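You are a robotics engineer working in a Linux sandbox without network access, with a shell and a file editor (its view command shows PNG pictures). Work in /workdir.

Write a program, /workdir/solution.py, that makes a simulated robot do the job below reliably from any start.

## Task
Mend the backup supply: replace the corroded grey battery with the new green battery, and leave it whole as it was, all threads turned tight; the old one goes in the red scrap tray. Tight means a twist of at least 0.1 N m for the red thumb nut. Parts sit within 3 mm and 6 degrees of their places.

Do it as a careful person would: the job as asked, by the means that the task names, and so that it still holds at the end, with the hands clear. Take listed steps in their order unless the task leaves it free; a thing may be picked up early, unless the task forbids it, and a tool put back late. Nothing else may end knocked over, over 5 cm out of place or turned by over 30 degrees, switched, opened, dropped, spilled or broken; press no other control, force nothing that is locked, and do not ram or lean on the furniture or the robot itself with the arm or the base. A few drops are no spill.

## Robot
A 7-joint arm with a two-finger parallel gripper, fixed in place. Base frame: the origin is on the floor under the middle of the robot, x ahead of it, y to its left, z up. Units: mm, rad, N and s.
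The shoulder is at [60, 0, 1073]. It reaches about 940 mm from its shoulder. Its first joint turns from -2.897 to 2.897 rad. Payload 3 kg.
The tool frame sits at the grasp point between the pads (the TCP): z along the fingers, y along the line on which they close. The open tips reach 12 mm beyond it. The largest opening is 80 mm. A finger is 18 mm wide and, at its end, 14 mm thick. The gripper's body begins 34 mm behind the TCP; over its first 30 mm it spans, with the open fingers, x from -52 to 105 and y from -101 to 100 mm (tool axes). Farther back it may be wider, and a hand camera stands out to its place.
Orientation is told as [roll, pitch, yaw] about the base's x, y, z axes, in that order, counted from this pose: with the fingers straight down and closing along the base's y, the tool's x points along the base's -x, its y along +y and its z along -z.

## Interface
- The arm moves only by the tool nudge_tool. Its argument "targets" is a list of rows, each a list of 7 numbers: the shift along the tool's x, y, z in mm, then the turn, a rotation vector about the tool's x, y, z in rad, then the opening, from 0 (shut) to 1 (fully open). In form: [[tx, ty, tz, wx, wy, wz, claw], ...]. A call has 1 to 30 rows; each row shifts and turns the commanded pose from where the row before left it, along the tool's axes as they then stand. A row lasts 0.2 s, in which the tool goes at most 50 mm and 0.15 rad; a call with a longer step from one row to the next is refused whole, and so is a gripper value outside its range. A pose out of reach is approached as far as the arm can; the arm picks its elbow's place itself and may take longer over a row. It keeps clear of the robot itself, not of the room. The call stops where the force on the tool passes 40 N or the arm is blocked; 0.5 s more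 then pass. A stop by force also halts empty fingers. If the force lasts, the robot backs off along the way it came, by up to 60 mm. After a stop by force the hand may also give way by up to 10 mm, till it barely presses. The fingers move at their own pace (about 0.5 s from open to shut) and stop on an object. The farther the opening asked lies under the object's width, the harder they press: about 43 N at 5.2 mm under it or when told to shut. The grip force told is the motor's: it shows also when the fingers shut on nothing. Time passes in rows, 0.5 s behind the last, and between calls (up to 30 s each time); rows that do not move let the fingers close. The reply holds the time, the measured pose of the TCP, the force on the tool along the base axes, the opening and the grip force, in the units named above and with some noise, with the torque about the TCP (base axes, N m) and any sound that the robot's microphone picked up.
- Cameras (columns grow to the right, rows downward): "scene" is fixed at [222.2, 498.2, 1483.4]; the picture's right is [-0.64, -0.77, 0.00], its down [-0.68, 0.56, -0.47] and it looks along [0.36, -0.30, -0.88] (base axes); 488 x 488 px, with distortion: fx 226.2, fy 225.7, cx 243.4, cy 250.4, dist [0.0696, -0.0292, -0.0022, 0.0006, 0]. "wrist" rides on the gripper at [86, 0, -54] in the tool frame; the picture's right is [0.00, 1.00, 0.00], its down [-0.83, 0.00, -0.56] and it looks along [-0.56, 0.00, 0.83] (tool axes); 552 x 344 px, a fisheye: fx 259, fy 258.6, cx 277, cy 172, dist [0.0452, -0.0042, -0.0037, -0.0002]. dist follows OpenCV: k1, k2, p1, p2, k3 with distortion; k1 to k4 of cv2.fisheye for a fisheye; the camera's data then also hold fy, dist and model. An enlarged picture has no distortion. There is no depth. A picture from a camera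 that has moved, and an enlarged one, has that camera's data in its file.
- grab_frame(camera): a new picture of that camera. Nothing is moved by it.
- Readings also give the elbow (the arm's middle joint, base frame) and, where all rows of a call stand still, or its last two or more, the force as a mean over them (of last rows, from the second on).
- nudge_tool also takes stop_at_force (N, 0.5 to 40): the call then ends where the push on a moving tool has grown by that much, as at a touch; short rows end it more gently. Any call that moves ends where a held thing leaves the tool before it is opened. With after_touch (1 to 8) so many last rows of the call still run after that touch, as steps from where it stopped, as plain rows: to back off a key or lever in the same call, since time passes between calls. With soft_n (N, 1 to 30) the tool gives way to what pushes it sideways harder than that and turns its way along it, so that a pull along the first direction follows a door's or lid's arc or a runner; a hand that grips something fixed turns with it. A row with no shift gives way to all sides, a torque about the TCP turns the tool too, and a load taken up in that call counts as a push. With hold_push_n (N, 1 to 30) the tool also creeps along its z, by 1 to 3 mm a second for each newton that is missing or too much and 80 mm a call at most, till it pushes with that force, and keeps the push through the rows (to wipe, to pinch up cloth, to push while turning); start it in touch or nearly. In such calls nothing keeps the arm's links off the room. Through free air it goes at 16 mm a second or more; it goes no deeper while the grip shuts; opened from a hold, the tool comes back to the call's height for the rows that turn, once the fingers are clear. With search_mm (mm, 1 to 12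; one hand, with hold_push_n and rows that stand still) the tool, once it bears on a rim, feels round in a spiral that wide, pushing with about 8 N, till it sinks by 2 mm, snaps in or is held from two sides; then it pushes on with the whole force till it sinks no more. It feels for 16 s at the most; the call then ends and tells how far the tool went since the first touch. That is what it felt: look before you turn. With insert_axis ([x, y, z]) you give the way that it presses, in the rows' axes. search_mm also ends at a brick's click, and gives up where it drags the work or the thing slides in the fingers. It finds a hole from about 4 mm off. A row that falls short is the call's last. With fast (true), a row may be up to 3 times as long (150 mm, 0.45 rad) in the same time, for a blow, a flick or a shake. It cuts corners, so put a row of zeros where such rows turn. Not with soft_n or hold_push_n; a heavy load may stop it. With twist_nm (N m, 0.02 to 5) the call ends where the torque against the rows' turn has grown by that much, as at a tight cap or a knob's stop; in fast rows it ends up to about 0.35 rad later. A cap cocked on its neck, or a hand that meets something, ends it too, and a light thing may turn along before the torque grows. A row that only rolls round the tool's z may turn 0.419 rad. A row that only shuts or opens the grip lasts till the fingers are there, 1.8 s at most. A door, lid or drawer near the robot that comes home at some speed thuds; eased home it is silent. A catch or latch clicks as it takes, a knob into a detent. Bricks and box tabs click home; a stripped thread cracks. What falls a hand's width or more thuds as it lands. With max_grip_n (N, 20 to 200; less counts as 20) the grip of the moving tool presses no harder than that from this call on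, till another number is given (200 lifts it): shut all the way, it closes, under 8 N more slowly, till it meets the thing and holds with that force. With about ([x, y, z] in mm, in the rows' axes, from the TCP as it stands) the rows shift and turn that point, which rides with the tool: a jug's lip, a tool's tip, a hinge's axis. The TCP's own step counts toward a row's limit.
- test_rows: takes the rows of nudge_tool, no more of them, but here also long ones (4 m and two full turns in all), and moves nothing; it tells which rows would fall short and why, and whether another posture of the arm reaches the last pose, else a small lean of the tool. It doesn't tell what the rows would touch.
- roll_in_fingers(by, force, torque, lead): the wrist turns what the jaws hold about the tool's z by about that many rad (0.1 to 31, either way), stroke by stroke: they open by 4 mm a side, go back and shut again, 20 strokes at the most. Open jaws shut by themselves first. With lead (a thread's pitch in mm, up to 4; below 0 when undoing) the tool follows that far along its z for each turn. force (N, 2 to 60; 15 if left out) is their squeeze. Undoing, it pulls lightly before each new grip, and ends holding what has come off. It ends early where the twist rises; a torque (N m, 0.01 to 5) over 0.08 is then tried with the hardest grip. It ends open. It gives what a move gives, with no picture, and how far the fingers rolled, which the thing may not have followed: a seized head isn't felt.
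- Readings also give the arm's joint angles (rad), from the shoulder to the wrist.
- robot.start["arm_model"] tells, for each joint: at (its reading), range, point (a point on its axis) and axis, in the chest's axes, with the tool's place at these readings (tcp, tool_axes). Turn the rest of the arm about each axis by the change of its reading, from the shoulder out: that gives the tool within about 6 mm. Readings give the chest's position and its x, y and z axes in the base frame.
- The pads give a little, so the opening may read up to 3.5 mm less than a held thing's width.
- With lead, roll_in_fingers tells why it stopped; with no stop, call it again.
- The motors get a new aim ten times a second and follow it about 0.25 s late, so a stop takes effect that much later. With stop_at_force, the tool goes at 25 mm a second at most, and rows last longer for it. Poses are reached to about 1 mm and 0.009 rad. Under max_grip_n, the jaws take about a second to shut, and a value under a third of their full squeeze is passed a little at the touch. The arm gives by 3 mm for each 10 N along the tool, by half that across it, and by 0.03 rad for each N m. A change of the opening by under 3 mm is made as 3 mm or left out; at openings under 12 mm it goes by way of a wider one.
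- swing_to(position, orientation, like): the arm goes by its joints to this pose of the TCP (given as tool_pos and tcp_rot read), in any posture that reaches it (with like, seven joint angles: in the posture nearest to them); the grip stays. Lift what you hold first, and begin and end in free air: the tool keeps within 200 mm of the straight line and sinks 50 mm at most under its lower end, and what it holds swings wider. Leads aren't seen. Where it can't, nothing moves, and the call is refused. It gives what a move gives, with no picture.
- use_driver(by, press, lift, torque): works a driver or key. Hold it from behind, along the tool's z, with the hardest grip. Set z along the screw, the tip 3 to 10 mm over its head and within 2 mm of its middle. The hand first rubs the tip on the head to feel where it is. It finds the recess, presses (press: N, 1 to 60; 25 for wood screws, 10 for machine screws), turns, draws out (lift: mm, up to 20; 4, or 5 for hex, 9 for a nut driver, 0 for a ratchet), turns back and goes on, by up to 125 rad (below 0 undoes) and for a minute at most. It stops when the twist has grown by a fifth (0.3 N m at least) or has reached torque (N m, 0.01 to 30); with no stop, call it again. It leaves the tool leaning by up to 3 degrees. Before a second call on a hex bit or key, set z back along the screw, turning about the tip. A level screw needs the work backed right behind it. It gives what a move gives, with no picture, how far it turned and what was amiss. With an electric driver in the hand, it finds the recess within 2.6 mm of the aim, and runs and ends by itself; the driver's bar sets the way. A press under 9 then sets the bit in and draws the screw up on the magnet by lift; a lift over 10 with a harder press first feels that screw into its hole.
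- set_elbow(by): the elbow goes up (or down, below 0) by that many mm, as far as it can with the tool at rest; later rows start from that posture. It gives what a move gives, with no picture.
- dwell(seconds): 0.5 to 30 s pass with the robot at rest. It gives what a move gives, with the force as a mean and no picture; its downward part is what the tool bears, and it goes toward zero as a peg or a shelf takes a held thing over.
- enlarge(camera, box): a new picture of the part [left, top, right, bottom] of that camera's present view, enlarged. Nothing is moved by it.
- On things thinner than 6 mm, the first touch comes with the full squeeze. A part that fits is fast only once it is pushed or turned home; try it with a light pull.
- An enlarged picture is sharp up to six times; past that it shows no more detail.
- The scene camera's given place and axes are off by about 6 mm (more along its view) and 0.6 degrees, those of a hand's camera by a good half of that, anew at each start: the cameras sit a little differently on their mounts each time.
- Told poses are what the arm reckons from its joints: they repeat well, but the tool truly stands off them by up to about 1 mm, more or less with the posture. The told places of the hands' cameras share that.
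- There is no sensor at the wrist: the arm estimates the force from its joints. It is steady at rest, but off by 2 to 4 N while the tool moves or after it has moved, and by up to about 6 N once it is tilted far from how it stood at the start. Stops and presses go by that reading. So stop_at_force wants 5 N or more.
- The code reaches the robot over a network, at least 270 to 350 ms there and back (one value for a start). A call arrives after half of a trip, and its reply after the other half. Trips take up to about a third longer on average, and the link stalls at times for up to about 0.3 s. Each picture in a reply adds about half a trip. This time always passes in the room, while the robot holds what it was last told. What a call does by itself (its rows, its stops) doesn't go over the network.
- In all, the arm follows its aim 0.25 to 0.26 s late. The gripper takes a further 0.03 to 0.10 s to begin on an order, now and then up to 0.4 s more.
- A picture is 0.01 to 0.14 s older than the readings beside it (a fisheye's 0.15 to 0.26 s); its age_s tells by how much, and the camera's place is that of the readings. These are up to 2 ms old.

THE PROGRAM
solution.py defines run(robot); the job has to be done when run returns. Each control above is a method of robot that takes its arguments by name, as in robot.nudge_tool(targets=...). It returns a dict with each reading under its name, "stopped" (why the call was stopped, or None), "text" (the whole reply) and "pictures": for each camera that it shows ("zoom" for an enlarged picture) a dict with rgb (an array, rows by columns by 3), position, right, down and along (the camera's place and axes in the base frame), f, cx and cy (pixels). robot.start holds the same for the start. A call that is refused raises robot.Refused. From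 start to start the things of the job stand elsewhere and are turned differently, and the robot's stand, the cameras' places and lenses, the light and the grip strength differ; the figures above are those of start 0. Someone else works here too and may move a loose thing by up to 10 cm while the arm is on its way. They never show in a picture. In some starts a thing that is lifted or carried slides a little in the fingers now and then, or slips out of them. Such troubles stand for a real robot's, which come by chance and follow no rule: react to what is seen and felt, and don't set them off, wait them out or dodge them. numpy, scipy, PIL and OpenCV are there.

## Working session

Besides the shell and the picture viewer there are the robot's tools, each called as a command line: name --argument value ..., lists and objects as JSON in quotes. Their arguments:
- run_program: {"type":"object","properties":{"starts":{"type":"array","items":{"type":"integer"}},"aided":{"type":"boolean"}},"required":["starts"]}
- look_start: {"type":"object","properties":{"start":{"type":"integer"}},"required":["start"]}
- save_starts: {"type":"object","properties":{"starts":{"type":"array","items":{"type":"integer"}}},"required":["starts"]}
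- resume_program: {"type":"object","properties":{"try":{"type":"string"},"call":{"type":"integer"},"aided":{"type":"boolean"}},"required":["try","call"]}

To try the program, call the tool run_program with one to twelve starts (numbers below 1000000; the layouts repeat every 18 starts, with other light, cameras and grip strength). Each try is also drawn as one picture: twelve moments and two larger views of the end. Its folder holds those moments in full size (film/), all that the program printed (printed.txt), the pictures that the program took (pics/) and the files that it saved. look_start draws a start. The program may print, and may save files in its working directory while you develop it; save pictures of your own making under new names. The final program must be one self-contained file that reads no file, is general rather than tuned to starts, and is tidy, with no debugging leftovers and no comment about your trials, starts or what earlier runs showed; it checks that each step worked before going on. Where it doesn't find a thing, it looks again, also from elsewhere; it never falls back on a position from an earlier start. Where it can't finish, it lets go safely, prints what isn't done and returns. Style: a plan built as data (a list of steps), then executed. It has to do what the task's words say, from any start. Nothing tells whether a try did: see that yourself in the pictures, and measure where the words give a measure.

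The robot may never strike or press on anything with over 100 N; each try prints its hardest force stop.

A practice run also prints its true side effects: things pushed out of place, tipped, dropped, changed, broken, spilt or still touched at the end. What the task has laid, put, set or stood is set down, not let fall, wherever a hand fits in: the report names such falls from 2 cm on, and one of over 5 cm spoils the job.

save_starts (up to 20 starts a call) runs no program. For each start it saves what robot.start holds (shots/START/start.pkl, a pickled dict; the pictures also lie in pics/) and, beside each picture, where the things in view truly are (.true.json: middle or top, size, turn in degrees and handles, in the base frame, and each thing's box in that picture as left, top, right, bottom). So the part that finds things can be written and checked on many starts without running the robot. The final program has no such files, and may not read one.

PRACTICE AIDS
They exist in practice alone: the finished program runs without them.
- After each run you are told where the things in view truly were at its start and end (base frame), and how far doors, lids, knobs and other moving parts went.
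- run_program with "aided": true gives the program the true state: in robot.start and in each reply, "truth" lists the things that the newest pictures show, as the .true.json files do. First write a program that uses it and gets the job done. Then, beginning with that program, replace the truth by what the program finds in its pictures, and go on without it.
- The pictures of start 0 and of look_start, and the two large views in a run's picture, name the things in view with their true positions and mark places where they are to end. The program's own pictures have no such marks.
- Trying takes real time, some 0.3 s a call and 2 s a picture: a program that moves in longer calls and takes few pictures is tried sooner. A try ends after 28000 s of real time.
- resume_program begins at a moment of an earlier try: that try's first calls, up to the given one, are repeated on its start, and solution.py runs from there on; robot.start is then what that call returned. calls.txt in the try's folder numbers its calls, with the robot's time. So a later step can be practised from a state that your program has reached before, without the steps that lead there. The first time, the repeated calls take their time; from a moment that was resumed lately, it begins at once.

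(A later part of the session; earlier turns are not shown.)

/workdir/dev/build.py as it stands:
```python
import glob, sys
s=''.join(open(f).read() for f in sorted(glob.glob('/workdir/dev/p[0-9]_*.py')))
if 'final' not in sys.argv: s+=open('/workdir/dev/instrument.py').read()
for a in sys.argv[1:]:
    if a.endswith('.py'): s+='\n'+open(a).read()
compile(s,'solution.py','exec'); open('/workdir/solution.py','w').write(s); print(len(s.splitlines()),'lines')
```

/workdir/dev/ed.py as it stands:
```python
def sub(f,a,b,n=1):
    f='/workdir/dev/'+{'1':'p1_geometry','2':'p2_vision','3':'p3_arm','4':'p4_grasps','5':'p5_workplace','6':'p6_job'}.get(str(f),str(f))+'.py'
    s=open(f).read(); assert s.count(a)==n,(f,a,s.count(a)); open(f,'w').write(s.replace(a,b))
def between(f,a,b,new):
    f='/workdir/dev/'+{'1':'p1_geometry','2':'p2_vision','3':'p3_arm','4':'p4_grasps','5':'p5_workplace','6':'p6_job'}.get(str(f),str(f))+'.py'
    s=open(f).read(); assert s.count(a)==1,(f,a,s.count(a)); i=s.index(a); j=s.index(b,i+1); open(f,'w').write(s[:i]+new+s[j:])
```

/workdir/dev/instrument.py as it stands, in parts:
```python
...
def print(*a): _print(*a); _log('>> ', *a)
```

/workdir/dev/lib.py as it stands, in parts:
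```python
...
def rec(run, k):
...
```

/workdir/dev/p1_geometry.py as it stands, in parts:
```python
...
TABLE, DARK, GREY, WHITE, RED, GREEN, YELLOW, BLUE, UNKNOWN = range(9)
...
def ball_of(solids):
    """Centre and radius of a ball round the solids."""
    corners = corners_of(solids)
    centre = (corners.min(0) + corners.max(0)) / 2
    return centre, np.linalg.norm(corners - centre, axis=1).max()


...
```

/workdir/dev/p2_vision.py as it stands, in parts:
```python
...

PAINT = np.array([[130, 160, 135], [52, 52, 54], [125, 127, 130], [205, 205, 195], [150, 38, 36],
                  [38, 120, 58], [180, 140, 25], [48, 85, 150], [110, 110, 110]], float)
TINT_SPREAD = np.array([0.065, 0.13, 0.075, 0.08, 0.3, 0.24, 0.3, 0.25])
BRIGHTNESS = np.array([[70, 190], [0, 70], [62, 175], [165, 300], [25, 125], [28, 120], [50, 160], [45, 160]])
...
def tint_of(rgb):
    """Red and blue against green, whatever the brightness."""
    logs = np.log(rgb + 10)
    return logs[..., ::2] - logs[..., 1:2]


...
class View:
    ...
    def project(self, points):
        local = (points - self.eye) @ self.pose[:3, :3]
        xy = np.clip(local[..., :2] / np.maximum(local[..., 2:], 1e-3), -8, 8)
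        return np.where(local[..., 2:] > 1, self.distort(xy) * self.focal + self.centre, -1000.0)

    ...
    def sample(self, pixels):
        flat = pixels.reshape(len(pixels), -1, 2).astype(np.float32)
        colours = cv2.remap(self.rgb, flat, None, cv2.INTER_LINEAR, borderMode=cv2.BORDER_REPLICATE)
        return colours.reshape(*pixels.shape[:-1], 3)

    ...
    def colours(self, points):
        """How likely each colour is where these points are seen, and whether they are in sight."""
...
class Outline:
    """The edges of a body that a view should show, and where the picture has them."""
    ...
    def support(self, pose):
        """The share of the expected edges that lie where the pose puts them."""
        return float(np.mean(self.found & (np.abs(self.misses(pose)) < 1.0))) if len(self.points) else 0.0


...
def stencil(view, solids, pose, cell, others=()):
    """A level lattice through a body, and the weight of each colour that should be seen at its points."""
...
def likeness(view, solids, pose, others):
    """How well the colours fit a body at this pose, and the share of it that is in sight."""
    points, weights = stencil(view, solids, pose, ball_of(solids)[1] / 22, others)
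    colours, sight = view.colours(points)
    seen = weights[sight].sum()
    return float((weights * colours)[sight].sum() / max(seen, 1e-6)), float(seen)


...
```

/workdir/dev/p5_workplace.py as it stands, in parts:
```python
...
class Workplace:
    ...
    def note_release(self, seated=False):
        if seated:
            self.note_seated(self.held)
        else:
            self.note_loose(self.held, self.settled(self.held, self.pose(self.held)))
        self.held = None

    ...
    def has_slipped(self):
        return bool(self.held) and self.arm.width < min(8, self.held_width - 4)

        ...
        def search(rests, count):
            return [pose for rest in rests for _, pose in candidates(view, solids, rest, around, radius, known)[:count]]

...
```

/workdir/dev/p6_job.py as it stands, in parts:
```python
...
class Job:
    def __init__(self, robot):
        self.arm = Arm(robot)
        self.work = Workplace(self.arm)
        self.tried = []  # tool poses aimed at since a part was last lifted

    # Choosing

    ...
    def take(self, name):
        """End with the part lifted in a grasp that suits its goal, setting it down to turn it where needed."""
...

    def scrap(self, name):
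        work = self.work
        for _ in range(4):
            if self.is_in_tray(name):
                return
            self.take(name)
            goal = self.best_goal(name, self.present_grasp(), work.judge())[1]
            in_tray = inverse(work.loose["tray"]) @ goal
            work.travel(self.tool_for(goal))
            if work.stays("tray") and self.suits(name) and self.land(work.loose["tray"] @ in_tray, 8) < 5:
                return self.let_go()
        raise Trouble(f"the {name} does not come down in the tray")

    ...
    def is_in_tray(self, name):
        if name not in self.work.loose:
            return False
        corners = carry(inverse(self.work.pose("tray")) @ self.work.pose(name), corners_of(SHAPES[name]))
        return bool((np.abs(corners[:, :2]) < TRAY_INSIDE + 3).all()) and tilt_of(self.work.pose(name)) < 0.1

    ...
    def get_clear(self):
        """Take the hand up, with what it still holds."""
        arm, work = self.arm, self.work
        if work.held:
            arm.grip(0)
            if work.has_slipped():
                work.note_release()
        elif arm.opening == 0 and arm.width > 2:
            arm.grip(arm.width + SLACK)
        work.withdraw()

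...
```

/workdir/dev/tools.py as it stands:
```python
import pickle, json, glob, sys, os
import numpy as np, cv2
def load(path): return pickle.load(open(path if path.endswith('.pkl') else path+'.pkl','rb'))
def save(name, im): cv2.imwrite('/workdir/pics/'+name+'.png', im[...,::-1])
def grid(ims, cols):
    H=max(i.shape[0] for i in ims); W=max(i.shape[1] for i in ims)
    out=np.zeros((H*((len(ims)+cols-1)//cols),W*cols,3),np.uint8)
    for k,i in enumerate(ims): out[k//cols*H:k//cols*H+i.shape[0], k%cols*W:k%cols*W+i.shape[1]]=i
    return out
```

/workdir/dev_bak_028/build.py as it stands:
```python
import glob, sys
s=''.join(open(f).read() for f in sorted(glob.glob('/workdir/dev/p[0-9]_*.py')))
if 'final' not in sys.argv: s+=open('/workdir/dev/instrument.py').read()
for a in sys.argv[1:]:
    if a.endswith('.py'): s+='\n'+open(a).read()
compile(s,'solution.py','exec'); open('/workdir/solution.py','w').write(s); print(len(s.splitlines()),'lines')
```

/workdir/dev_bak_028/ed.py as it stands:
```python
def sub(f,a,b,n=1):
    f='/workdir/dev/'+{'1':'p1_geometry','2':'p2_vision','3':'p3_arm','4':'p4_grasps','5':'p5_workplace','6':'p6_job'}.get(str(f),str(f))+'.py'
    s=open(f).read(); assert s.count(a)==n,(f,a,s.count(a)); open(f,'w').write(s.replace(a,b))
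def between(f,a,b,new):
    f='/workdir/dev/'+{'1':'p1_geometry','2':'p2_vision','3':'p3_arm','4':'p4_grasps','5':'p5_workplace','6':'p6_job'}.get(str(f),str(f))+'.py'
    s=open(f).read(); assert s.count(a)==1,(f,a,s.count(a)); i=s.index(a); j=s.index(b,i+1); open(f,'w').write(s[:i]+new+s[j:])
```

```bash
cd /workdir && cat > dev/oldq.py <<'EOF'
exec(open('/workdir/dev/lib.py').read())
import glob,re,sys
rows=[]
for d in sorted(glob.glob('/workdir/runs/02[789]_*')+glob.glob('/workdir/runs/031_*')):
    L=open(d+'/log.txt').read().splitlines(); pic=None; ks=[]
    for l in L:
        m=re.search(r'picture (\d+) wrist',l)
        if m: pic=int(m.group(1))
        if 'match old battery reach 4.0' in l and pic not in ks: ks.append(pic)
    for k in ks[-1:]:
        v,b,dd=rec(d,k)
        if 'old battery' not in b: continue
        s,p=b['old battery']; others=[x for n,x in b.items() if n!='old battery']+v.hand
        pts,w=stencil(v,s,p,ball_of(s)[1]/22,others); col,sight=v.colours(pts)
        like,seen=likeness(v,s,p,others)
        per={c:(round(float(w[...,c].sum()),2), round(float((w[...,c]*col[...,c]).sum()/max(w[...,c].sum(),1e-6)),2)) for c in (TABLE,GREY,WHITE,RED,BLUE)}
        rgb=v.sample(v.project(pts))[w[...,GREY]>0]
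        o=Outline(v,s,p,others); o.search(p,0)
        print(d.split('/')[-1],k,'like %.2f sup %.2f'%(like,o.support(p)),per,np.percentile(rgb,[20,50,80],axis=0).round().astype(int).tolist())
EOF
timeout 500 python3 dev/oldq.py
```

```text
027_start18 45 like 0.52 sup 0.90 {0: (0.0, 0.0), 2: (0.54, 0.52), 3: (0.22, 0.66), 4: (0.12, 0.25), 7: (0.12, 0.53)} [[53, 49, 46], [113, 121, 115], [120, 126, 120]]
027_start20 49 like 0.52 sup 0.82 {0: (0.07, 0.4), 2: (0.49, 0.48), 3: (0.21, 0.73), 4: (0.11, 0.33), 7: (0.12, 0.58)} [[63, 61, 57], [125, 136, 129], [130, 140, 133]]
027_start21 52 like 0.42 sup 0.67 {0: (0.01, 0.0), 2: (0.53, 0.38), 3: (0.22, 0.57), 4: (0.12, 0.18), 7: (0.12, 0.55)} [[59, 42, 37], [127, 138, 129], [132, 144, 135]]
027_start23 24 like 0.40 sup 0.87 {0: (0.03, 0.09), 2: (0.53, 0.39), 3: (0.21, 0.57), 4: (0.12, 0.17), 7: (0.11, 0.44)} [[50, 49, 44], [123, 132, 124], [129, 140, 132]]
027_start24 24 like 0.52 sup 0.79 {0: (0.0, 0.0), 2: (0.53, 0.51), 3: (0.23, 0.68), 4: (0.12, 0.2), 7: (0.11, 0.58)} [[79, 78, 72], [122, 132, 126], [130, 140, 134]]
027_start27 45 like 0.53 sup 0.81 {0: (0.06, 0.28), 2: (0.5, 0.54), 3: (0.22, 0.68), 4: (0.12, 0.28), 7: (0.11, 0.62)} [[88, 83, 78], [123, 134, 128], [128, 137, 132]]
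027_start29 55 like 0.52 sup 0.75 {0: (0.1, 0.74), 2: (0.48, 0.47), 3: (0.2, 0.72), 4: (0.11, 0.22), 7: (0.11, 0.52)} [[65, 59, 54], [126, 137, 130], [133, 142, 135]]
027_start30 45 like 0.51 sup 0.70 {0: (0.1, 0.58), 2: (0.48, 0.45), 3: (0.2, 0.75), 4: (0.11, 0.27), 7: (0.11, 0.55)} [[52, 46, 43], [129, 140, 133], [135, 146, 139]]
027_start31 48 like 0.54 sup 0.89 {0: (0.04, 0.37), 2: (0.5, 0.58), 3: (0.22, 0.6), 4: (0.12, 0.25), 7: (0.12, 0.6)} [[96, 92, 87], [113, 123, 116], [120, 127, 120]]
027_start33 45 like 0.47 sup 0.78 {0: (0.03, 0.01), 2: (0.52, 0.47), 3: (0.22, 0.65), 4: (0.12, 0.18), 7: (0.12, 0.54)} [[64, 54, 49], [121, 131, 125], [131, 141, 134]]
027_start34 47 like 0.50 sup 0.88 {0: (0.11, 0.83), 2: (0.49, 0.44), 3: (0.19, 0.61), 4: (0.1, 0.21), 7: (0.1, 0.51)} [[50, 45, 41], [114, 125, 117], [120, 131, 122]]
027_start35 57 like 0.55 sup 0.93 {0: (0.0, 0.0), 2: (0.53, 0.59), 3: (0.22, 0.64), 4: (0.12, 0.22), 7: (0.12, 0.55)} [[75, 71, 66], [112, 122, 116], [116, 125, 119]]
028_start36 69 like 0.57 sup 0.90 {0: (0.07, 0.9), 2: (0.5, 0.58), 3: (0.23, 0.5), 4: (0.11, 0.42), 7: (0.09, 0.59)} [[84, 90, 82], [89, 95, 89], [93, 99, 94]]
028_start37 25 like 0.49 sup 0.81 {0: (0.08, 0.61), 2: (0.48, 0.46), 3: (0.21, 0.6), 4: (0.12, 0.26), 7: (0.12, 0.6)} [[94, 90, 83], [125, 138, 130], [129, 142, 134]]
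028_start38 64 like 0.59 sup 0.91 {0: (0.06, 0.59), 2: (0.5, 0.6), 3: (0.21, 0.62), 4: (0.12, 0.42), 7: (0.12, 0.68)} [[78, 75, 71], [110, 119, 114], [115, 123, 118]]
028_start39 98 like 0.42 sup 0.64 {0: (0.01, 0.01), 2: (0.53, 0.4), 3: (0.22, 0.6), 4: (0.12, 0.14), 7: (0.12, 0.47)} [[57, 41, 36], [120, 131, 122], [127, 138, 129]]
028_start40 131 like 0.56 sup 0.91 {0: (0.0, 0.0), 2: (0.52, 0.58), 3: (0.23, 0.62), 4: (0.12, 0.29), 7: (0.12, 0.68)} [[77, 67, 61], [113, 123, 117], [118, 127, 121]]
028_start41 36 like 0.42 sup 0.80 {0: (0.04, 0.06), 2: (0.53, 0.42), 3: (0.21, 0.64), 4: (0.11, 0.14), 7: (0.11, 0.44)} [[51, 50, 45], [118, 126, 118], [126, 136, 127]]
028_start42 114 like 0.54 sup 0.82 {0: (0.0, 0.0), 2: (0.52, 0.57), 3: (0.23, 0.66), 4: (0.13, 0.2), 7: (0.13, 0.52)} [[84, 86, 81], [119, 129, 123], [126, 133, 126]]
028_start43 75 like 0.48 sup 0.69 {0: (0.0, 0.0), 2: (0.55, 0.44), 3: (0.21, 0.63), 4: (0.12, 0.31), 7: (0.12, 0.59)} [[63, 49, 45], [115, 125, 118], [120, 131, 124]]
029_start44 28 like 0.49 sup 0.85 {0: (0.05, 0.18), 2: (0.53, 0.43), 3: (0.2, 0.72), 4: (0.11, 0.3), 7: (0.11, 0.63)} [[49, 41, 39], [119, 125, 119], [125, 135, 129]]
029_start45 40 like 0.54 sup 0.82 {0: (0.14, 0.83), 2: (0.46, 0.49), 3: (0.2, 0.65), 4: (0.1, 0.23), 7: (0.1, 0.5)} [[78, 75, 70], [120, 132, 124], [128, 139, 130]]
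029_start47 57 like 0.55 sup 0.82 {0: (0.09, 0.77), 2: (0.48, 0.51), 3: (0.2, 0.68), 4: (0.11, 0.28), 7: (0.11, 0.55)} [[66, 63, 58], [121, 131, 124], [129, 138, 130]]
029_start48 85 like 0.50 sup 0.86 {0: (0.11, 0.8), 2: (0.49, 0.39), 3: (0.19, 0.72), 4: (0.1, 0.25), 7: (0.1, 0.54)} [[59, 60, 55], [123, 136, 128], [130, 142, 133]]
029_start49 29 like 0.50 sup 0.92 {0: (0.05, 0.35), 2: (0.49, 0.55), 3: (0.22, 0.56), 4: (0.12, 0.23), 7: (0.12, 0.58)} [[97, 93, 87], [112, 123, 115], [118, 126, 118]]
029_start51 90 like 0.55 sup 0.82 {0: (0.12, 0.9), 2: (0.46, 0.5), 3: (0.2, 0.59), 4: (0.11, 0.29), 7: (0.11, 0.58)} [[69, 63, 58], [112, 125, 118], [118, 128, 121]]
031_start45 82 like 0.49 sup 0.84 {0: (0.05, 0.34), 2: (0.5, 0.49), 3: (0.22, 0.66), 4: (0.12, 0.25), 7: (0.12, 0.54)} [[89, 93, 86], [121, 133, 125], [128, 138, 129]]
031_start46 65 like 0.56 sup 0.91 {0: (0.06, 0.64), 2: (0.5, 0.54), 3: (0.21, 0.64), 4: (0.11, 0.34), 7: (0.11, 0.69)} [[52, 50, 46], [107, 115, 110], [114, 122, 116]]
031_start49 81 like 0.51 sup 0.91 {0: (0.05, 0.32), 2: (0.49, 0.55), 3: (0.22, 0.55), 4: (0.12, 0.24), 7: (0.12, 0.6)} [[95, 93, 88], [111, 122, 115], [117, 126, 118]]
031_start50 85 like 0.51 sup 0.89 {0: (0.04, 0.13), 2: (0.51, 0.52), 3: (0.22, 0.68), 4: (0.12, 0.22), 7: (0.12, 0.59)} [[75, 69, 64], [120, 131, 124], [126, 135, 128]]
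031_start52 62 like 0.54 sup 0.89 {0: (0.11, 0.87), 2: (0.49, 0.49), 3: (0.19, 0.61), 4: (0.11, 0.25), 7: (0.11, 0.58)} [[51, 46, 41], [110, 119, 113], [117, 125, 118]]
031_start54 72 like 0.41 sup 0.83 {0: (0.02, 0.0), 2: (0.53, 0.41), 3: (0.21, 0.53), 4: (0.11, 0.19), 7: (0.12, 0.43)} [[41, 38, 34], [114, 124, 115], [122, 131, 121]]
031_start55 84 like 0.45 sup 0.75 {0: (0.0, 0.0), 2: (0.53, 0.48), 3: (0.23, 0.57), 4: (0.12, 0.16), 7: (0.12, 0.42)} [[54, 42, 38], [118, 129, 121], [123, 134, 125]]
```

```bash
cd /workdir && cat > dev/oldq.py <<'EOF'
exec(open('/workdir/dev/lib.py').read())
import glob,re,sys
items=[]
for d in sorted(glob.glob('/workdir/runs/02[789]_*')+glob.glob('/workdir/runs/031_*')):
    L=open(d+'/log.txt').read().splitlines()
    for name in ('old battery','cover','supply','new battery'):
        pic=None; ks=[]
        for l in L:
            m=re.search(r'picture (\d+) wrist',l)
            if m: pic=int(m.group(1))
            if f'match {name} reach 4.0' in l and pic not in ks: ks.append(pic)
        for k in ks[-1:]+ks[:1]:
            v,b,dd=rec(d,k)
            if name not in b: continue
            s,p=b[name]; others=[x for n,x in b.items() if n!=name]+v.hand
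            pts,w=stencil(v,s,p,ball_of(s)[1]/22,others)
            items.append((name,v,pts,w))
def ev():
    out={}
    for name,v,pts,w in items:
        col,sight=v.colours(pts); out.setdefault(name,[]).append((w*col)[sight].sum()/max(w[sight].sum(),1e-6))
    print({n:np.percentile(x,[0,10,50]).round(2).tolist() for n,x in out.items()})
for name in ('old battery','cover'):
    t=np.array([np.median(tint_of(v.sample(v.project(pts))[w[...,GREY]>0]),0) for n,v,pts,w in items if n==name]); print(name,t.mean(0),t.std(0))
ev()
PAINT[GREY]=[124,130,128]; ev()
BRIGHTNESS[GREY,0]=52; ev()
TINT_SPREAD[GREY]=0.085; ev()
EOF
timeout 560 python3 dev/oldq.py
```

```text
old battery [-0.07943808 -0.05944497] [0.0235218  0.01966744]
cover [-0.09535158 -0.03790609] [0.00584173 0.00676088]
{'old battery': [0.22, 0.42, 0.52], 'cover': [0.54, 0.61, 0.73], 'supply': [0.58, 0.68, 0.73], 'new battery': [0.65, 0.7, 0.76]}
{'old battery': [0.23, 0.45, 0.54], 'cover': [0.65, 0.7, 0.8], 'supply': [0.59, 0.7, 0.74], 'new battery': [0.64, 0.69, 0.75]}
{'old battery': [0.23, 0.45, 0.55], 'cover': [0.66, 0.71, 0.8], 'supply': [0.59, 0.68, 0.72], 'new battery': [0.64, 0.68, 0.75]}
{'old battery': [0.23, 0.45, 0.55], 'cover': [0.66, 0.71, 0.8], 'supply': [0.58, 0.68, 0.71], 'new battery': [0.63, 0.67, 0.73]}
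```

```bash
cd /workdir && cp -r dev dev_bak_031 && python3 - <<'EOF'
exec(open('/workdir/dev/ed.py').read())
sub(2,"[52, 52, 54], [125, 127, 130]","[52, 52, 54], [124, 130, 128]")
sub(6,"""        self.tried = []  # tool poses aimed at since a part was last lifted
""","""        self.tried = []  # tool poses aimed at since a part was last lifted
        self.fallen = None  # the part that last slipped out of the fingers
""")
sub(6,"""    def scrap(self, name):
        work = self.work
        for _ in range(4):
            if self.is_in_tray(name):
                return
            self.take(name)
""","""    def scrap(self, name):
        \"\"\"Set the part down in the tray; one that has fallen into it is taken up and set down properly.\"\"\"
        work = self.work
        if self.is_in_tray(name) and self.fallen != name:
            return
        self.fallen = None
        for _ in range(4):
            self.take(name)
""")
sub(6,"""            if work.has_slipped():
                work.note_release()
""","""            if work.has_slipped():
                self.fallen = work.held
                work.note_release()
""")
EOF
python3 dev/build.py && (timeout 280 python3 dev/fake.py 3 "slip:old battery:1:0" | tail -5; timeout 250 python3 dev/fake.py 8 | tail -5); sed -n 1,200p dev/fake.py | head -120
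```

```text
1729 lines
SLIP old battery
Tried to put the old battery in the scrap tray, but the part has slipped out of the fingers.
Done: the new battery is in, the supply is closed, and the old battery is in the scrap tray.
3 calls 192 cpu 46 {'cover': np.float64(0.5), 'nut': np.float64(0.2), 'link': np.float64(0.1), 'old battery': np.float64(264.5), 'new battery': np.float64(0.0)} 38.0 {'nut': 2, 'cover': 2, 'link': 2, 'old battery': 2, 'new battery': 1}
Done: the new battery is in, the supply is closed, and the old battery is in the scrap tray.
8 calls 174 cpu 22 {'cover': np.float64(0.4), 'nut': np.float64(0.3), 'link': np.float64(0.1), 'old battery': np.float64(333.3), 'new battery': np.float64(0.1)} 38.0 {'nut': 2, 'cover': 2, 'link': 2, 'old battery': 1, 'new battery': 1}
"""Offline stand-in: kinematics, crude contacts and flat-shaded pictures. usage: fake.py start [slip:name:nth:face] [move:name:call]"""
import sys, os, pickle, json, runpy, time, numpy as np, cv2
st=int(sys.argv[1]); D='/tmp/fake%d'%st; os.makedirs(D,exist_ok=True); os.chdir(D)
G=runpy.run_path('/workdir/solution.py'); globals().update({k:v for k,v in G.items() if not k.startswith('_') and k!='print'})
S=pickle.load(open(f'/workdir/shots/{st}/start.pkl','rb'))
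T={x['name']:x for c in ('scene','wrist') for x in json.load(open(f'/workdir/shots/{st}/pics/000_{c}.true.json'))['things']}
def tp(n,back=0):
    t=T[n]; c=t.get('centre',t.get('top')); return standing(c[0],c[1],np.radians(t['yaw']))
class Fake:
    class Refused(Exception): pass
    def __init__(s):
        s.start=S; a=Arm(s); s.a=a; s.tool=a.pose; s.w=80.; s.n=0; s.held=None; s.turns=38; s.lifts={}; s.j7=S['joint angles'][6]
        s.P={'supply':tp('small backup supply'),'new battery':tp('new green battery'),'tray':tp('red scrap tray')}
        for n in ('nut','cover','link','old battery'): s.P[n]=s.P['supply']@SEATS[n]
        s.cam=inverse(s.tool)@View(S['pictures']['wrist']).told; s.ev=[a.split(':') for a in sys.argv[2:]]; s.rng=np.random.default_rng(st)
    def reply(s,**k):
        s.n+=1; e=Rotation.from_matrix((s.tool@DOWN)[:3,:3]).as_euler('xyz')
        for v in s.ev:
            if v[0]=='move' and int(v[2])==s.n and s.held!=v[1]:
                M=shift(*s.P[v[1]][:2,3])@standing(-60,50,0.2,0)@shift(*-s.P[v[1]][:2,3]); print('MOVED',v[1])
                for n in [n for n in s.P if n==v[1] or v[1]=='supply' and s.inseat(n)]: s.P[n]=M@s.P[n]
        return dict(dict(t=s.n,tool_pos=s.tool[:3,3].round(1).tolist(),tcp_rot=e.round(3).tolist(),width=s.w,finger_force=40*(s.held is not None),stopped=None),**{'joint angles':[0]*6+[s.j7]},**k)
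    def inseat(s,n,tol=3): return n in SEATS and apart(s.P[n],s.P['supply']@SEATS[n])[0]<tol
    def floor(s,n):
        q=inverse(s.P['supply']@SEATS[n])@s.P[n]; low=carry(s.P[n],corners_of(SHAPES[n]))[:,2].min()
        if np.linalg.norm(q[:2,3])<3: return q[2,3]-(5 if n=='nut' else 0)
        return low-BENCH-(4 if np.linalg.norm((s.P[n]-s.P['tray'])[:2,3])<50 else 0)
    def drop(s,face=None):
        n,s.held=s.held,None
        if face is not None: s.P[n]=resting(SHAPES[n],standing(*(s.P[n][:2,3]+s.rng.normal(0,15,2)),s.rng.uniform(-3,3))@upended(face))
        elif not s.inseat(n,8):
            if s.floor(n)>3: print('FELL',n,s.floor(n))
            s.P[n]=squared(SHAPES[n],s.P[n]); s.P[n]=raised(s.P[n],-s.floor(n))
    def nudge_tool(s,targets,stop_at_force=None,hold_push_n=None,**k):
        assert 1<=len(targets)<=30
        for r in targets:
            assert np.linalg.norm(r[:3])<=50 and np.linalg.norm(r[3:6])<=0.15 and 0<=r[6]<=1, r
            s.tool=s.tool@frame(r[:3],r[3:6]); p=s.a.posture(s.tool); s.j7+=wrap(p[3]+s.a.roll_middle-s.j7)
            if p[0]>719.4 or not -3.648<s.j7<2.077 or p[2]<0.1: print('LIMIT',s.n,np.round(p,2),s.j7)
            if s.held:
                s.P[s.held]=s.tool@s.ih; f=s.floor(s.held)
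                for v in s.ev:
                    if v[0]=='slip' and v[1]==s.held and int(v[2])==s.lifts[s.held] and f<20 and r[2]>0 and not s.inseat(s.held,60):
                        print('SLIP',s.held); s.drop(FACES[int(v[3])]); s.w=0.; return s.reply(stopped='the held thing left the tool')
                if f<-0.01 and (s.tool[:3,:3]@r[:3])[2]<0:
                    s.tool=raised(s.tool,-f); s.P[s.held]=s.tool@s.ih; return s.reply(stopped='changed by as much')
            if r[6]*80>s.w+1 and s.held: s.drop()
            if not s.held:
                s.w=r[6]*80
                if s.w==0:
                    for n in SEATS:
                        for c,ax,w,sh,_ in sorted(PINCHES[n],key=lambda p:abs(carry(inverse(s.tool)@s.P[n],p[0])[:2]).sum()):
                            q=carry(inverse(s.tool)@s.P[n],c)
                            if np.linalg.norm(q)<sh+9 and (abs(s.tool[:3,1]@s.P[n][:3,:3]@ax)>0.9 or n=='nut') and not s.held:
                                s.held,s.w,s.ih=n,float(w),inverse(s.tool)@s.P[n]; s.lifts[n]=s.lifts.get(n,0)+1
        return s.reply(**({'heard':'snap'} if hold_push_n==30 else {}))
    def roll_in_fingers(s,by,lead,force,torque=None):
        by=np.clip(by,-18,18); go=float(np.clip(by,-s.turns-1,38-s.turns)); s.turns+=go; s.held=None; s.w=28.
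        s.tool=raised(s.tool,-go/38*5); s.P['nut']=raised(s.P['nut'],-go/38*5)
        stop='it has come off its thread' if s.turns<0 else 'rose to the torque asked for' if s.turns>=38 and torque else None
        return s.reply(**{'fingers rolled':go},stopped=stop)
    def set_elbow(s,by): return s.reply()
    def grab_frame(s,camera):
        p=dict(S['pictures'][camera])
        if camera=='wrist':
            c=s.tool@s.cam; p.update(position=c[:3,3],right=c[:3,0],down=c[:3,1],along=c[:3,2])
        v=View(p); px=np.stack(np.meshgrid(np.arange(v.width),np.arange(v.height)),-1).reshape(-1,2)
        B=[(SHAPES[n],P) for n,P in s.P.items()]+[(finger_shape(round(s.w)),s.tool)]
        d,c,u,o=cast(v.eye,v.rays(px),B); h=v.eye+v.rays(px)*d[:,None]; c[(o<0)&((np.linalg.norm(h[:,:2],axis=1)>1100)|(np.linalg.norm(h[:,:2],axis=1)<300))]=GREY
        p['rgb']=cv2.GaussianBlur((PAINT[c]*(0.62+0.38*np.clip(u,0,1))[:,None]).reshape(v.height,v.width,3),(0,0),0.6).astype(np.uint8)
        return s.reply(pictures={camera:p})
t=time.time(); f=Fake(); run(f)
print(st,'calls',f.n,'cpu %.0f'%(time.time()-t),{n:round(apart(f.P[n],f.P['supply']@SEATS[n])[0],1) for n in SEATS},f.turns,f.lifts)
```

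run_program --starts '[56,57,58,59,60,61,62,63,64,65,66,67]' --aided true

```text
start 56: the program ran to its end; ended at 824 s after 224 calls; force stops 1, the hardest at 40 N; side effects: none; picture: runs/032_start56/film.png
truly, at the start (base frame, mm): small backup supply middle [513.0, 428.0, 791.0], turned -33.0 degrees; new green battery middle [460.0, 721.0, 766.0], turned -32.0 degrees; battery cover middle [487.0, 444.0, 820.0], turned -33.0 degrees; red thumb nut middle [535.0, 413.0, 842.0], turned -33.0 degrees; red scrap tray top [785.0, 247.0, 744.0], turned 135.0 degrees
truly, at the end (base frame, mm): small backup supply middle [512.0, 427.0, 791.0], turned -33.0 degrees; battery cover middle [487.0, 443.0, 820.0], turned -33.0 degrees; red thumb nut middle [535.0, 412.0, 842.0], turned -40.0 degrees; corroded grey battery middle [785.0, 248.0, 770.0], turned 16.0 degrees; red scrap tray top [785.0, 247.0, 744.0], turned 135.0 degrees; red scrap tray middle [785.0, 247.0, 752.0], turned -45.0 degrees; leaflet middle [846.0, 545.0, 873.0], turned -44.0 degrees
Done: the new battery is in, the supply is closed, and the old battery is in the scrap tray.

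start 57: the program ran to its end; ended at 766 s after 214 calls; force stops 0; side effects: none; picture: runs/032_start57/film.png
truly, at the start (base frame, mm): small backup supply middle [437.0, -154.0, 791.0], turned -97.0 degrees; new green battery middle [608.0, 51.0, 766.0], turned -54.0 degrees; battery cover middle [440.0, -124.0, 820.0], turned -97.0 degrees; red thumb nut middle [433.0, -180.0, 842.0], turned -97.0 degrees; red scrap tray top [622.0, -307.0, 744.0], turned 18.0 degrees; red scrap tray middle [622.0, -307.0, 752.0], turned -162.0 degrees
truly, at the end (base frame, mm): small backup supply middle [436.0, -154.0, 791.0], turned -97.0 degrees; battery cover middle [440.0, -124.0, 820.0], turned -98.0 degrees; red thumb nut middle [432.0, -181.0, 842.0], turned -98.0 degrees; corroded grey battery middle [621.0, -307.0, 770.0], turned 123.0 degrees; red scrap tray middle [622.0, -307.0, 752.0], turned -162.0 degrees
Done: the new battery is in, the supply is closed, and the old battery is in the scrap tray.

start 58: the program ran to its end; ended at 776 s after 217 calls; force stops 0; side effects: none; picture: runs/032_start58/film.png
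truly, at the start (base frame, mm): small backup supply middle [469.0, 354.0, 791.0], turned -54.0 degrees; new green battery middle [578.0, 532.0, 766.0], turned -64.0 degrees; battery cover middle [451.0, 378.0, 820.0], turned -54.0 degrees; red thumb nut middle [485.0, 332.0, 842.0], turned -54.0 degrees; red scrap tray top [750.0, 283.0, 744.0], turned 135.0 degrees
truly, at the end (base frame, mm): small backup supply middle [469.0, 354.0, 791.0], turned -55.0 degrees; battery cover middle [451.0, 378.0, 820.0], turned -55.0 degrees; red thumb nut middle [484.0, 332.0, 842.0], turned -66.0 degrees; corroded grey battery middle [751.0, 283.0, 770.0], turned 15.0 degrees; red scrap tray top [750.0, 283.0, 744.0], turned 135.0 degrees; red scrap tray middle [750.0, 283.0, 752.0], turned -45.0 degrees
Done: the new battery is in, the supply is closed, and the old battery is in the scrap tray.

start 59: the program ran to its end; ended at 866 s after 240 calls; force stops 0; side effects: none; picture: runs/032_start59/film.png
truly, at the start (base frame, mm): small backup supply middle [564.0, 380.0, 791.0], turned -46.0 degrees; new green battery middle [633.0, 548.0, 766.0], turned 176.0 degrees; battery cover middle [543.0, 401.0, 820.0], turned -46.0 degrees; red thumb nut middle [583.0, 360.0, 842.0], turned -46.0 degrees; red scrap tray top [891.0, 283.0, 744.0], turned 135.0 degrees; blue key switch middle [308.0, 725.0, 752.0], turned -45.0 degrees; red key switch middle [276.0, 757.0, 752.0], turned -45.0 degrees; yellow key switch middle [244.0, 788.0, 752.0], turned -45.0 degrees; green play keycap middle [354.0, 771.0, 745.0], turned -45.0 degrees
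truly, at the end (base frame, mm): small backup supply middle [563.0, 379.0, 791.0], turned -46.0 degrees; battery cover middle [542.0, 400.0, 820.0], turned -46.0 degrees; red thumb nut middle [582.0, 360.0, 842.0], turned -99.0 degrees; corroded grey battery middle [875.0, 278.0, 770.0], turned 15.0 degrees; red scrap tray top [891.0, 283.0, 744.0], turned 135.0 degrees; red scrap tray middle [891.0, 283.0, 752.0], turned -45.0 degrees
Done: the new battery is in, the supply is closed, and the old battery is in the scrap tray.

start 60: the program ran to its end; ended at 830 s after 222 calls; force stops 0; side effects: none; picture: runs/032_start60/film.png
truly, at the start (base frame, mm): small backup supply middle [494.0, -168.0, 791.0], turned -94.0 degrees; new green battery middle [702.0, 64.0, 766.0], turned 132.0 degrees; battery cover middle [497.0, -138.0, 820.0], turned -94.0 degrees; red thumb nut middle [492.0, -195.0, 842.0], turned -94.0 degrees; red scrap tray top [680.0, -430.0, 744.0], turned 90.0 degrees
truly, at the end (base frame, mm): small backup supply middle [493.0, -167.0, 791.0], turned -95.0 degrees; battery cover middle [496.0, -137.0, 820.0], turned -95.0 degrees; red thumb nut middle [491.0, -194.0, 842.0], turned -96.0 degrees; corroded grey battery middle [680.0, -431.0, 770.0], turned -90.0 degrees; red scrap tray top [680.0, -430.0, 744.0], turned 90.0 degrees; red scrap tray middle [680.0, -430.0, 752.0], turned -90.0 degrees
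Tried to put the cover on, but the part has slipped out of the fingers.
Done: the new battery is in, the supply is closed, and the old battery is in the scrap tray.

start 61: the program ran to its end; ended at 793 s after 213 calls; force stops 0; side effects: none; picture: runs/032_start61/film.png
truly, at the start (base frame, mm): small backup supply middle [504.0, -148.0, 791.0], turned -82.0 degrees; new green battery middle [709.0, 119.0, 766.0], turned 89.0 degrees; battery cover middle [500.0, -118.0, 820.0], turned -82.0 degrees; red thumb nut middle [508.0, -174.0, 842.0], turned -82.0 degrees; red scrap tray top [630.0, -430.0, 744.0], turned 90.0 degrees
truly, at the end (base frame, mm): small backup supply middle [504.0, -148.0, 791.0], turned -83.0 degrees; battery cover middle [500.0, -118.0, 820.0], turned -83.0 degrees; red thumb nut middle [507.0, -175.0, 842.0], turned -97.0 degrees; corroded grey battery middle [630.0, -430.0, 770.0], turned -180.0 degrees; red scrap tray top [630.0, -430.0, 744.0], turned 90.0 degrees; red scrap tray middle [630.0, -430.0, 752.0], turned -90.0 degrees; leaflet middle [872.0, -173.0, 873.0], turned -98.0 degrees
Done: the new battery is in, the supply is closed, and the old battery is in the scrap tray.

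start 62: the program ran to its end; ended at 760 s after 208 calls; force stops 0; side effects: none; picture: runs/032_start62/film.png
truly, at the start (base frame, mm): small backup supply middle [554.0, -141.0, 791.0], turned -109.0 degrees; new green battery middle [558.0, 97.0, 766.0], turned 149.0 degrees; battery cover middle [563.0, -113.0, 820.0], turned -109.0 degrees; red thumb nut middle [545.0, -167.0, 842.0], turned -109.0 degrees; red scrap tray top [630.0, -430.0, 744.0], turned 90.0 degrees
truly, at the end (base frame, mm): small backup supply middle [553.0, -141.0, 791.0], turned -109.0 degrees; battery cover middle [563.0, -112.0, 820.0], turned -109.0 degrees; red thumb nut middle [544.0, -166.0, 842.0], turned -124.0 degrees; corroded grey battery middle [629.0, -430.0, 770.0], turned -180.0 degrees; red scrap tray top [630.0, -430.0, 744.0], turned 90.0 degrees; leaflet middle [853.0, -112.0, 873.0], turned -96.0 degrees; red scrap tray middle [630.0, -430.0, 752.0], turned -90.0 degrees
Done: the new battery is in, the supply is closed, and the old battery is in the scrap tray.

start 63: the program ran to its end; ended at 878 s after 265 calls; force stops 0; side effects: none; picture: runs/032_start63/film.png
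truly, at the start (base frame, mm): small backup supply middle [158.0, 471.0, 791.0], turned 6.0 degrees; new green battery middle [223.0, 693.0, 766.0], turned 24.0 degrees; battery cover middle [128.0, 467.0, 820.0], turned 6.0 degrees; red thumb nut middle [184.0, 474.0, 842.0], turned 6.0 degrees; red scrap tray top [380.0, 680.0, 744.0], turned -180.0 degrees
truly, at the end (base frame, mm): small backup supply middle [157.0, 469.0, 791.0], turned 6.0 degrees; battery cover middle [128.0, 466.0, 820.0], turned 6.0 degrees; red thumb nut middle [184.0, 471.0, 842.0], turned -3.0 degrees; corroded grey battery middle [380.0, 681.0, 770.0], turned 60.0 degrees; red scrap tray top [380.0, 680.0, 744.0], turned 180.0 degrees; red scrap tray middle [380.0, 680.0, 752.0], turned 0.0 degrees
Tried to lift off the cover, but the part has slipped out of the fingers.
Tried to lift off the cover, but the part has slipped out of the fingers.
Tried to lift off the cover, but the part has slipped out of the fingers.
Done: the new battery is in, the supply is closed, and the old battery is in the scrap tray.

start 64: the program ran to its end; ended at 827 s after 243 calls; force stops 0; side effects: none; picture: runs/032_start64/film.png
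truly, at the start (base frame, mm): small backup supply middle [628.0, 329.0, 791.0], turned -37.0 degrees; new green battery middle [526.0, 552.0, 766.0], turned 100.0 degrees; battery cover middle [604.0, 347.0, 820.0], turned -37.0 degrees; red thumb nut middle [649.0, 312.0, 842.0], turned -37.0 degrees; red scrap tray top [856.0, 247.0, 744.0], turned 135.0 degrees
truly, at the end (base frame, mm): small backup supply middle [627.0, 329.0, 791.0], turned -38.0 degrees; battery cover middle [603.0, 347.0, 820.0], turned -38.0 degrees; red thumb nut middle [648.0, 312.0, 842.0], turned -35.0 degrees; corroded grey battery middle [847.0, 246.0, 770.0], turned 15.0 degrees; red scrap tray top [856.0, 247.0, 744.0], turned 135.0 degrees; red scrap tray middle [856.0, 247.0, 752.0], turned -45.0 degrees; leaflet middle [891.0, 549.0, 873.0], turned -49.0 degrees
Done: the new battery is in, the supply is closed, and the old battery is in the scrap tray.

start 65: the program ran to its end; ended at 758 s after 204 calls; force stops 0; side effects: none; picture: runs/032_start65/film.png
truly, at the start (base frame, mm): small backup supply middle [458.0, 455.0, 791.0], turned -75.0 degrees; new green battery middle [464.0, 687.0, 766.0], turned 122.0 degrees; battery cover middle [450.0, 484.0, 820.0], turned -75.0 degrees; red thumb nut middle [465.0, 429.0, 842.0], turned -75.0 degrees; red scrap tray top [785.0, 318.0, 744.0], turned 135.0 degrees
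truly, at the end (base frame, mm): small backup supply middle [457.0, 454.0, 791.0], turned -75.0 degrees; battery cover middle [450.0, 483.0, 820.0], turned -75.0 degrees; red thumb nut middle [464.0, 428.0, 842.0], turned -63.0 degrees; corroded grey battery middle [787.0, 318.0, 770.0], turned 15.0 degrees; red scrap tray top [785.0, 318.0, 744.0], turned 135.0 degrees; red scrap tray middle [785.0, 318.0, 752.0], turned -45.0 degrees
Done: the new battery is in, the supply is closed, and the old battery is in the scrap tray.

start 66: the program ran to its end; ended at 890 s after 274 calls; force stops 0; side effects: none; picture: runs/032_start66/film.png
truly, at the start (base frame, mm): small backup supply middle [523.0, 295.0, 791.0], turned -42.0 degrees; new green battery middle [533.0, 557.0, 766.0], turned 86.0 degrees; battery cover middle [500.0, 315.0, 820.0], turned -42.0 degrees; red thumb nut middle [543.0, 277.0, 842.0], turned -42.0 degrees; red scrap tray top [785.0, 318.0, 744.0], turned 135.0 degrees
truly, at the end (base frame, mm): small backup supply middle [522.0, 294.0, 791.0], turned -42.0 degrees; battery cover middle [500.0, 315.0, 820.0], turned -42.0 degrees; red thumb nut middle [542.0, 276.0, 842.0], turned -19.0 degrees; corroded grey battery middle [786.0, 319.0, 770.0], turned 15.0 degrees; red scrap tray middle [785.0, 318.0, 752.0], turned -45.0 degrees
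Tried to put the old battery in the scrap tray, but the part has slipped out of the fingers.
Tried to put the cover on, but the part has slipped out of the fingers.
Tried to turn the thumb nut on tight, but the part has slipped out of the fingers.
Done: the new battery is in, the supply is closed, and the old battery is in the scrap tray.

start 67: the program ran to its end; ended at 764 s after 204 calls; force stops 0; side effects: none; picture: runs/032_start67/film.png
truly, at the start (base frame, mm): small backup supply middle [514.0, 21.0, 791.0], turned -139.0 degrees; new green battery middle [712.0, 186.0, 766.0], turned -106.0 degrees; battery cover middle [537.0, 41.0, 820.0], turned -139.0 degrees; red thumb nut middle [494.0, 4.0, 842.0], turned -139.0 degrees; red scrap tray top [585.0, -242.0, 744.0], turned -93.0 degrees; red key switch middle [580.0, 390.0, 752.0], turned -90.0 degrees; yellow key switch middle [580.0, 435.0, 752.0], turned -90.0 degrees; blue key switch middle [580.0, 345.0, 752.0], turned -90.0 degrees; brown key switch middle [580.0, 480.0, 752.0], turned -90.0 degrees; grey skip keycap middle [645.0, 390.0, 745.0], turned -90.0 degrees; white back keycap middle [645.0, 435.0, 745.0], turned -90.0 degrees; green play keycap middle [645.0, 345.0, 745.0], turned -90.0 degrees; orange pause keycap middle [645.0, 480.0, 745.0], turned -90.0 degrees; gold thumb nut middle [705.0, 390.0, 747.0], turned -90.0 degrees; plain silver knob middle [705.0, 435.0, 748.0], turned -90.0 degrees; plain silver knob middle [705.0, 345.0, 748.0], turned -90.0 degrees
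truly, at the end (base frame, mm): small backup supply middle [514.0, 21.0, 791.0], turned -139.0 degrees; battery cover middle [537.0, 41.0, 820.0], turned -139.0 degrees; red thumb nut middle [493.0, 4.0, 842.0], turned -125.0 degrees; corroded grey battery middle [585.0, -242.0, 770.0], turned 162.0 degrees; red scrap tray top [585.0, -242.0, 744.0], turned -93.0 degrees; red scrap tray middle [585.0, -242.0, 752.0], turned 87.0 degrees; blue key switch middle [580.0, 345.0, 752.0], turned -90.0 degrees; green play keycap middle [645.0, 345.0, 745.0], turned -90.0 degrees; red key switch middle [580.0, 390.0, 752.0], turned -90.0 degrees
Done: the new battery is in, the supply is closed, and the old battery is in the scrap tray.
```

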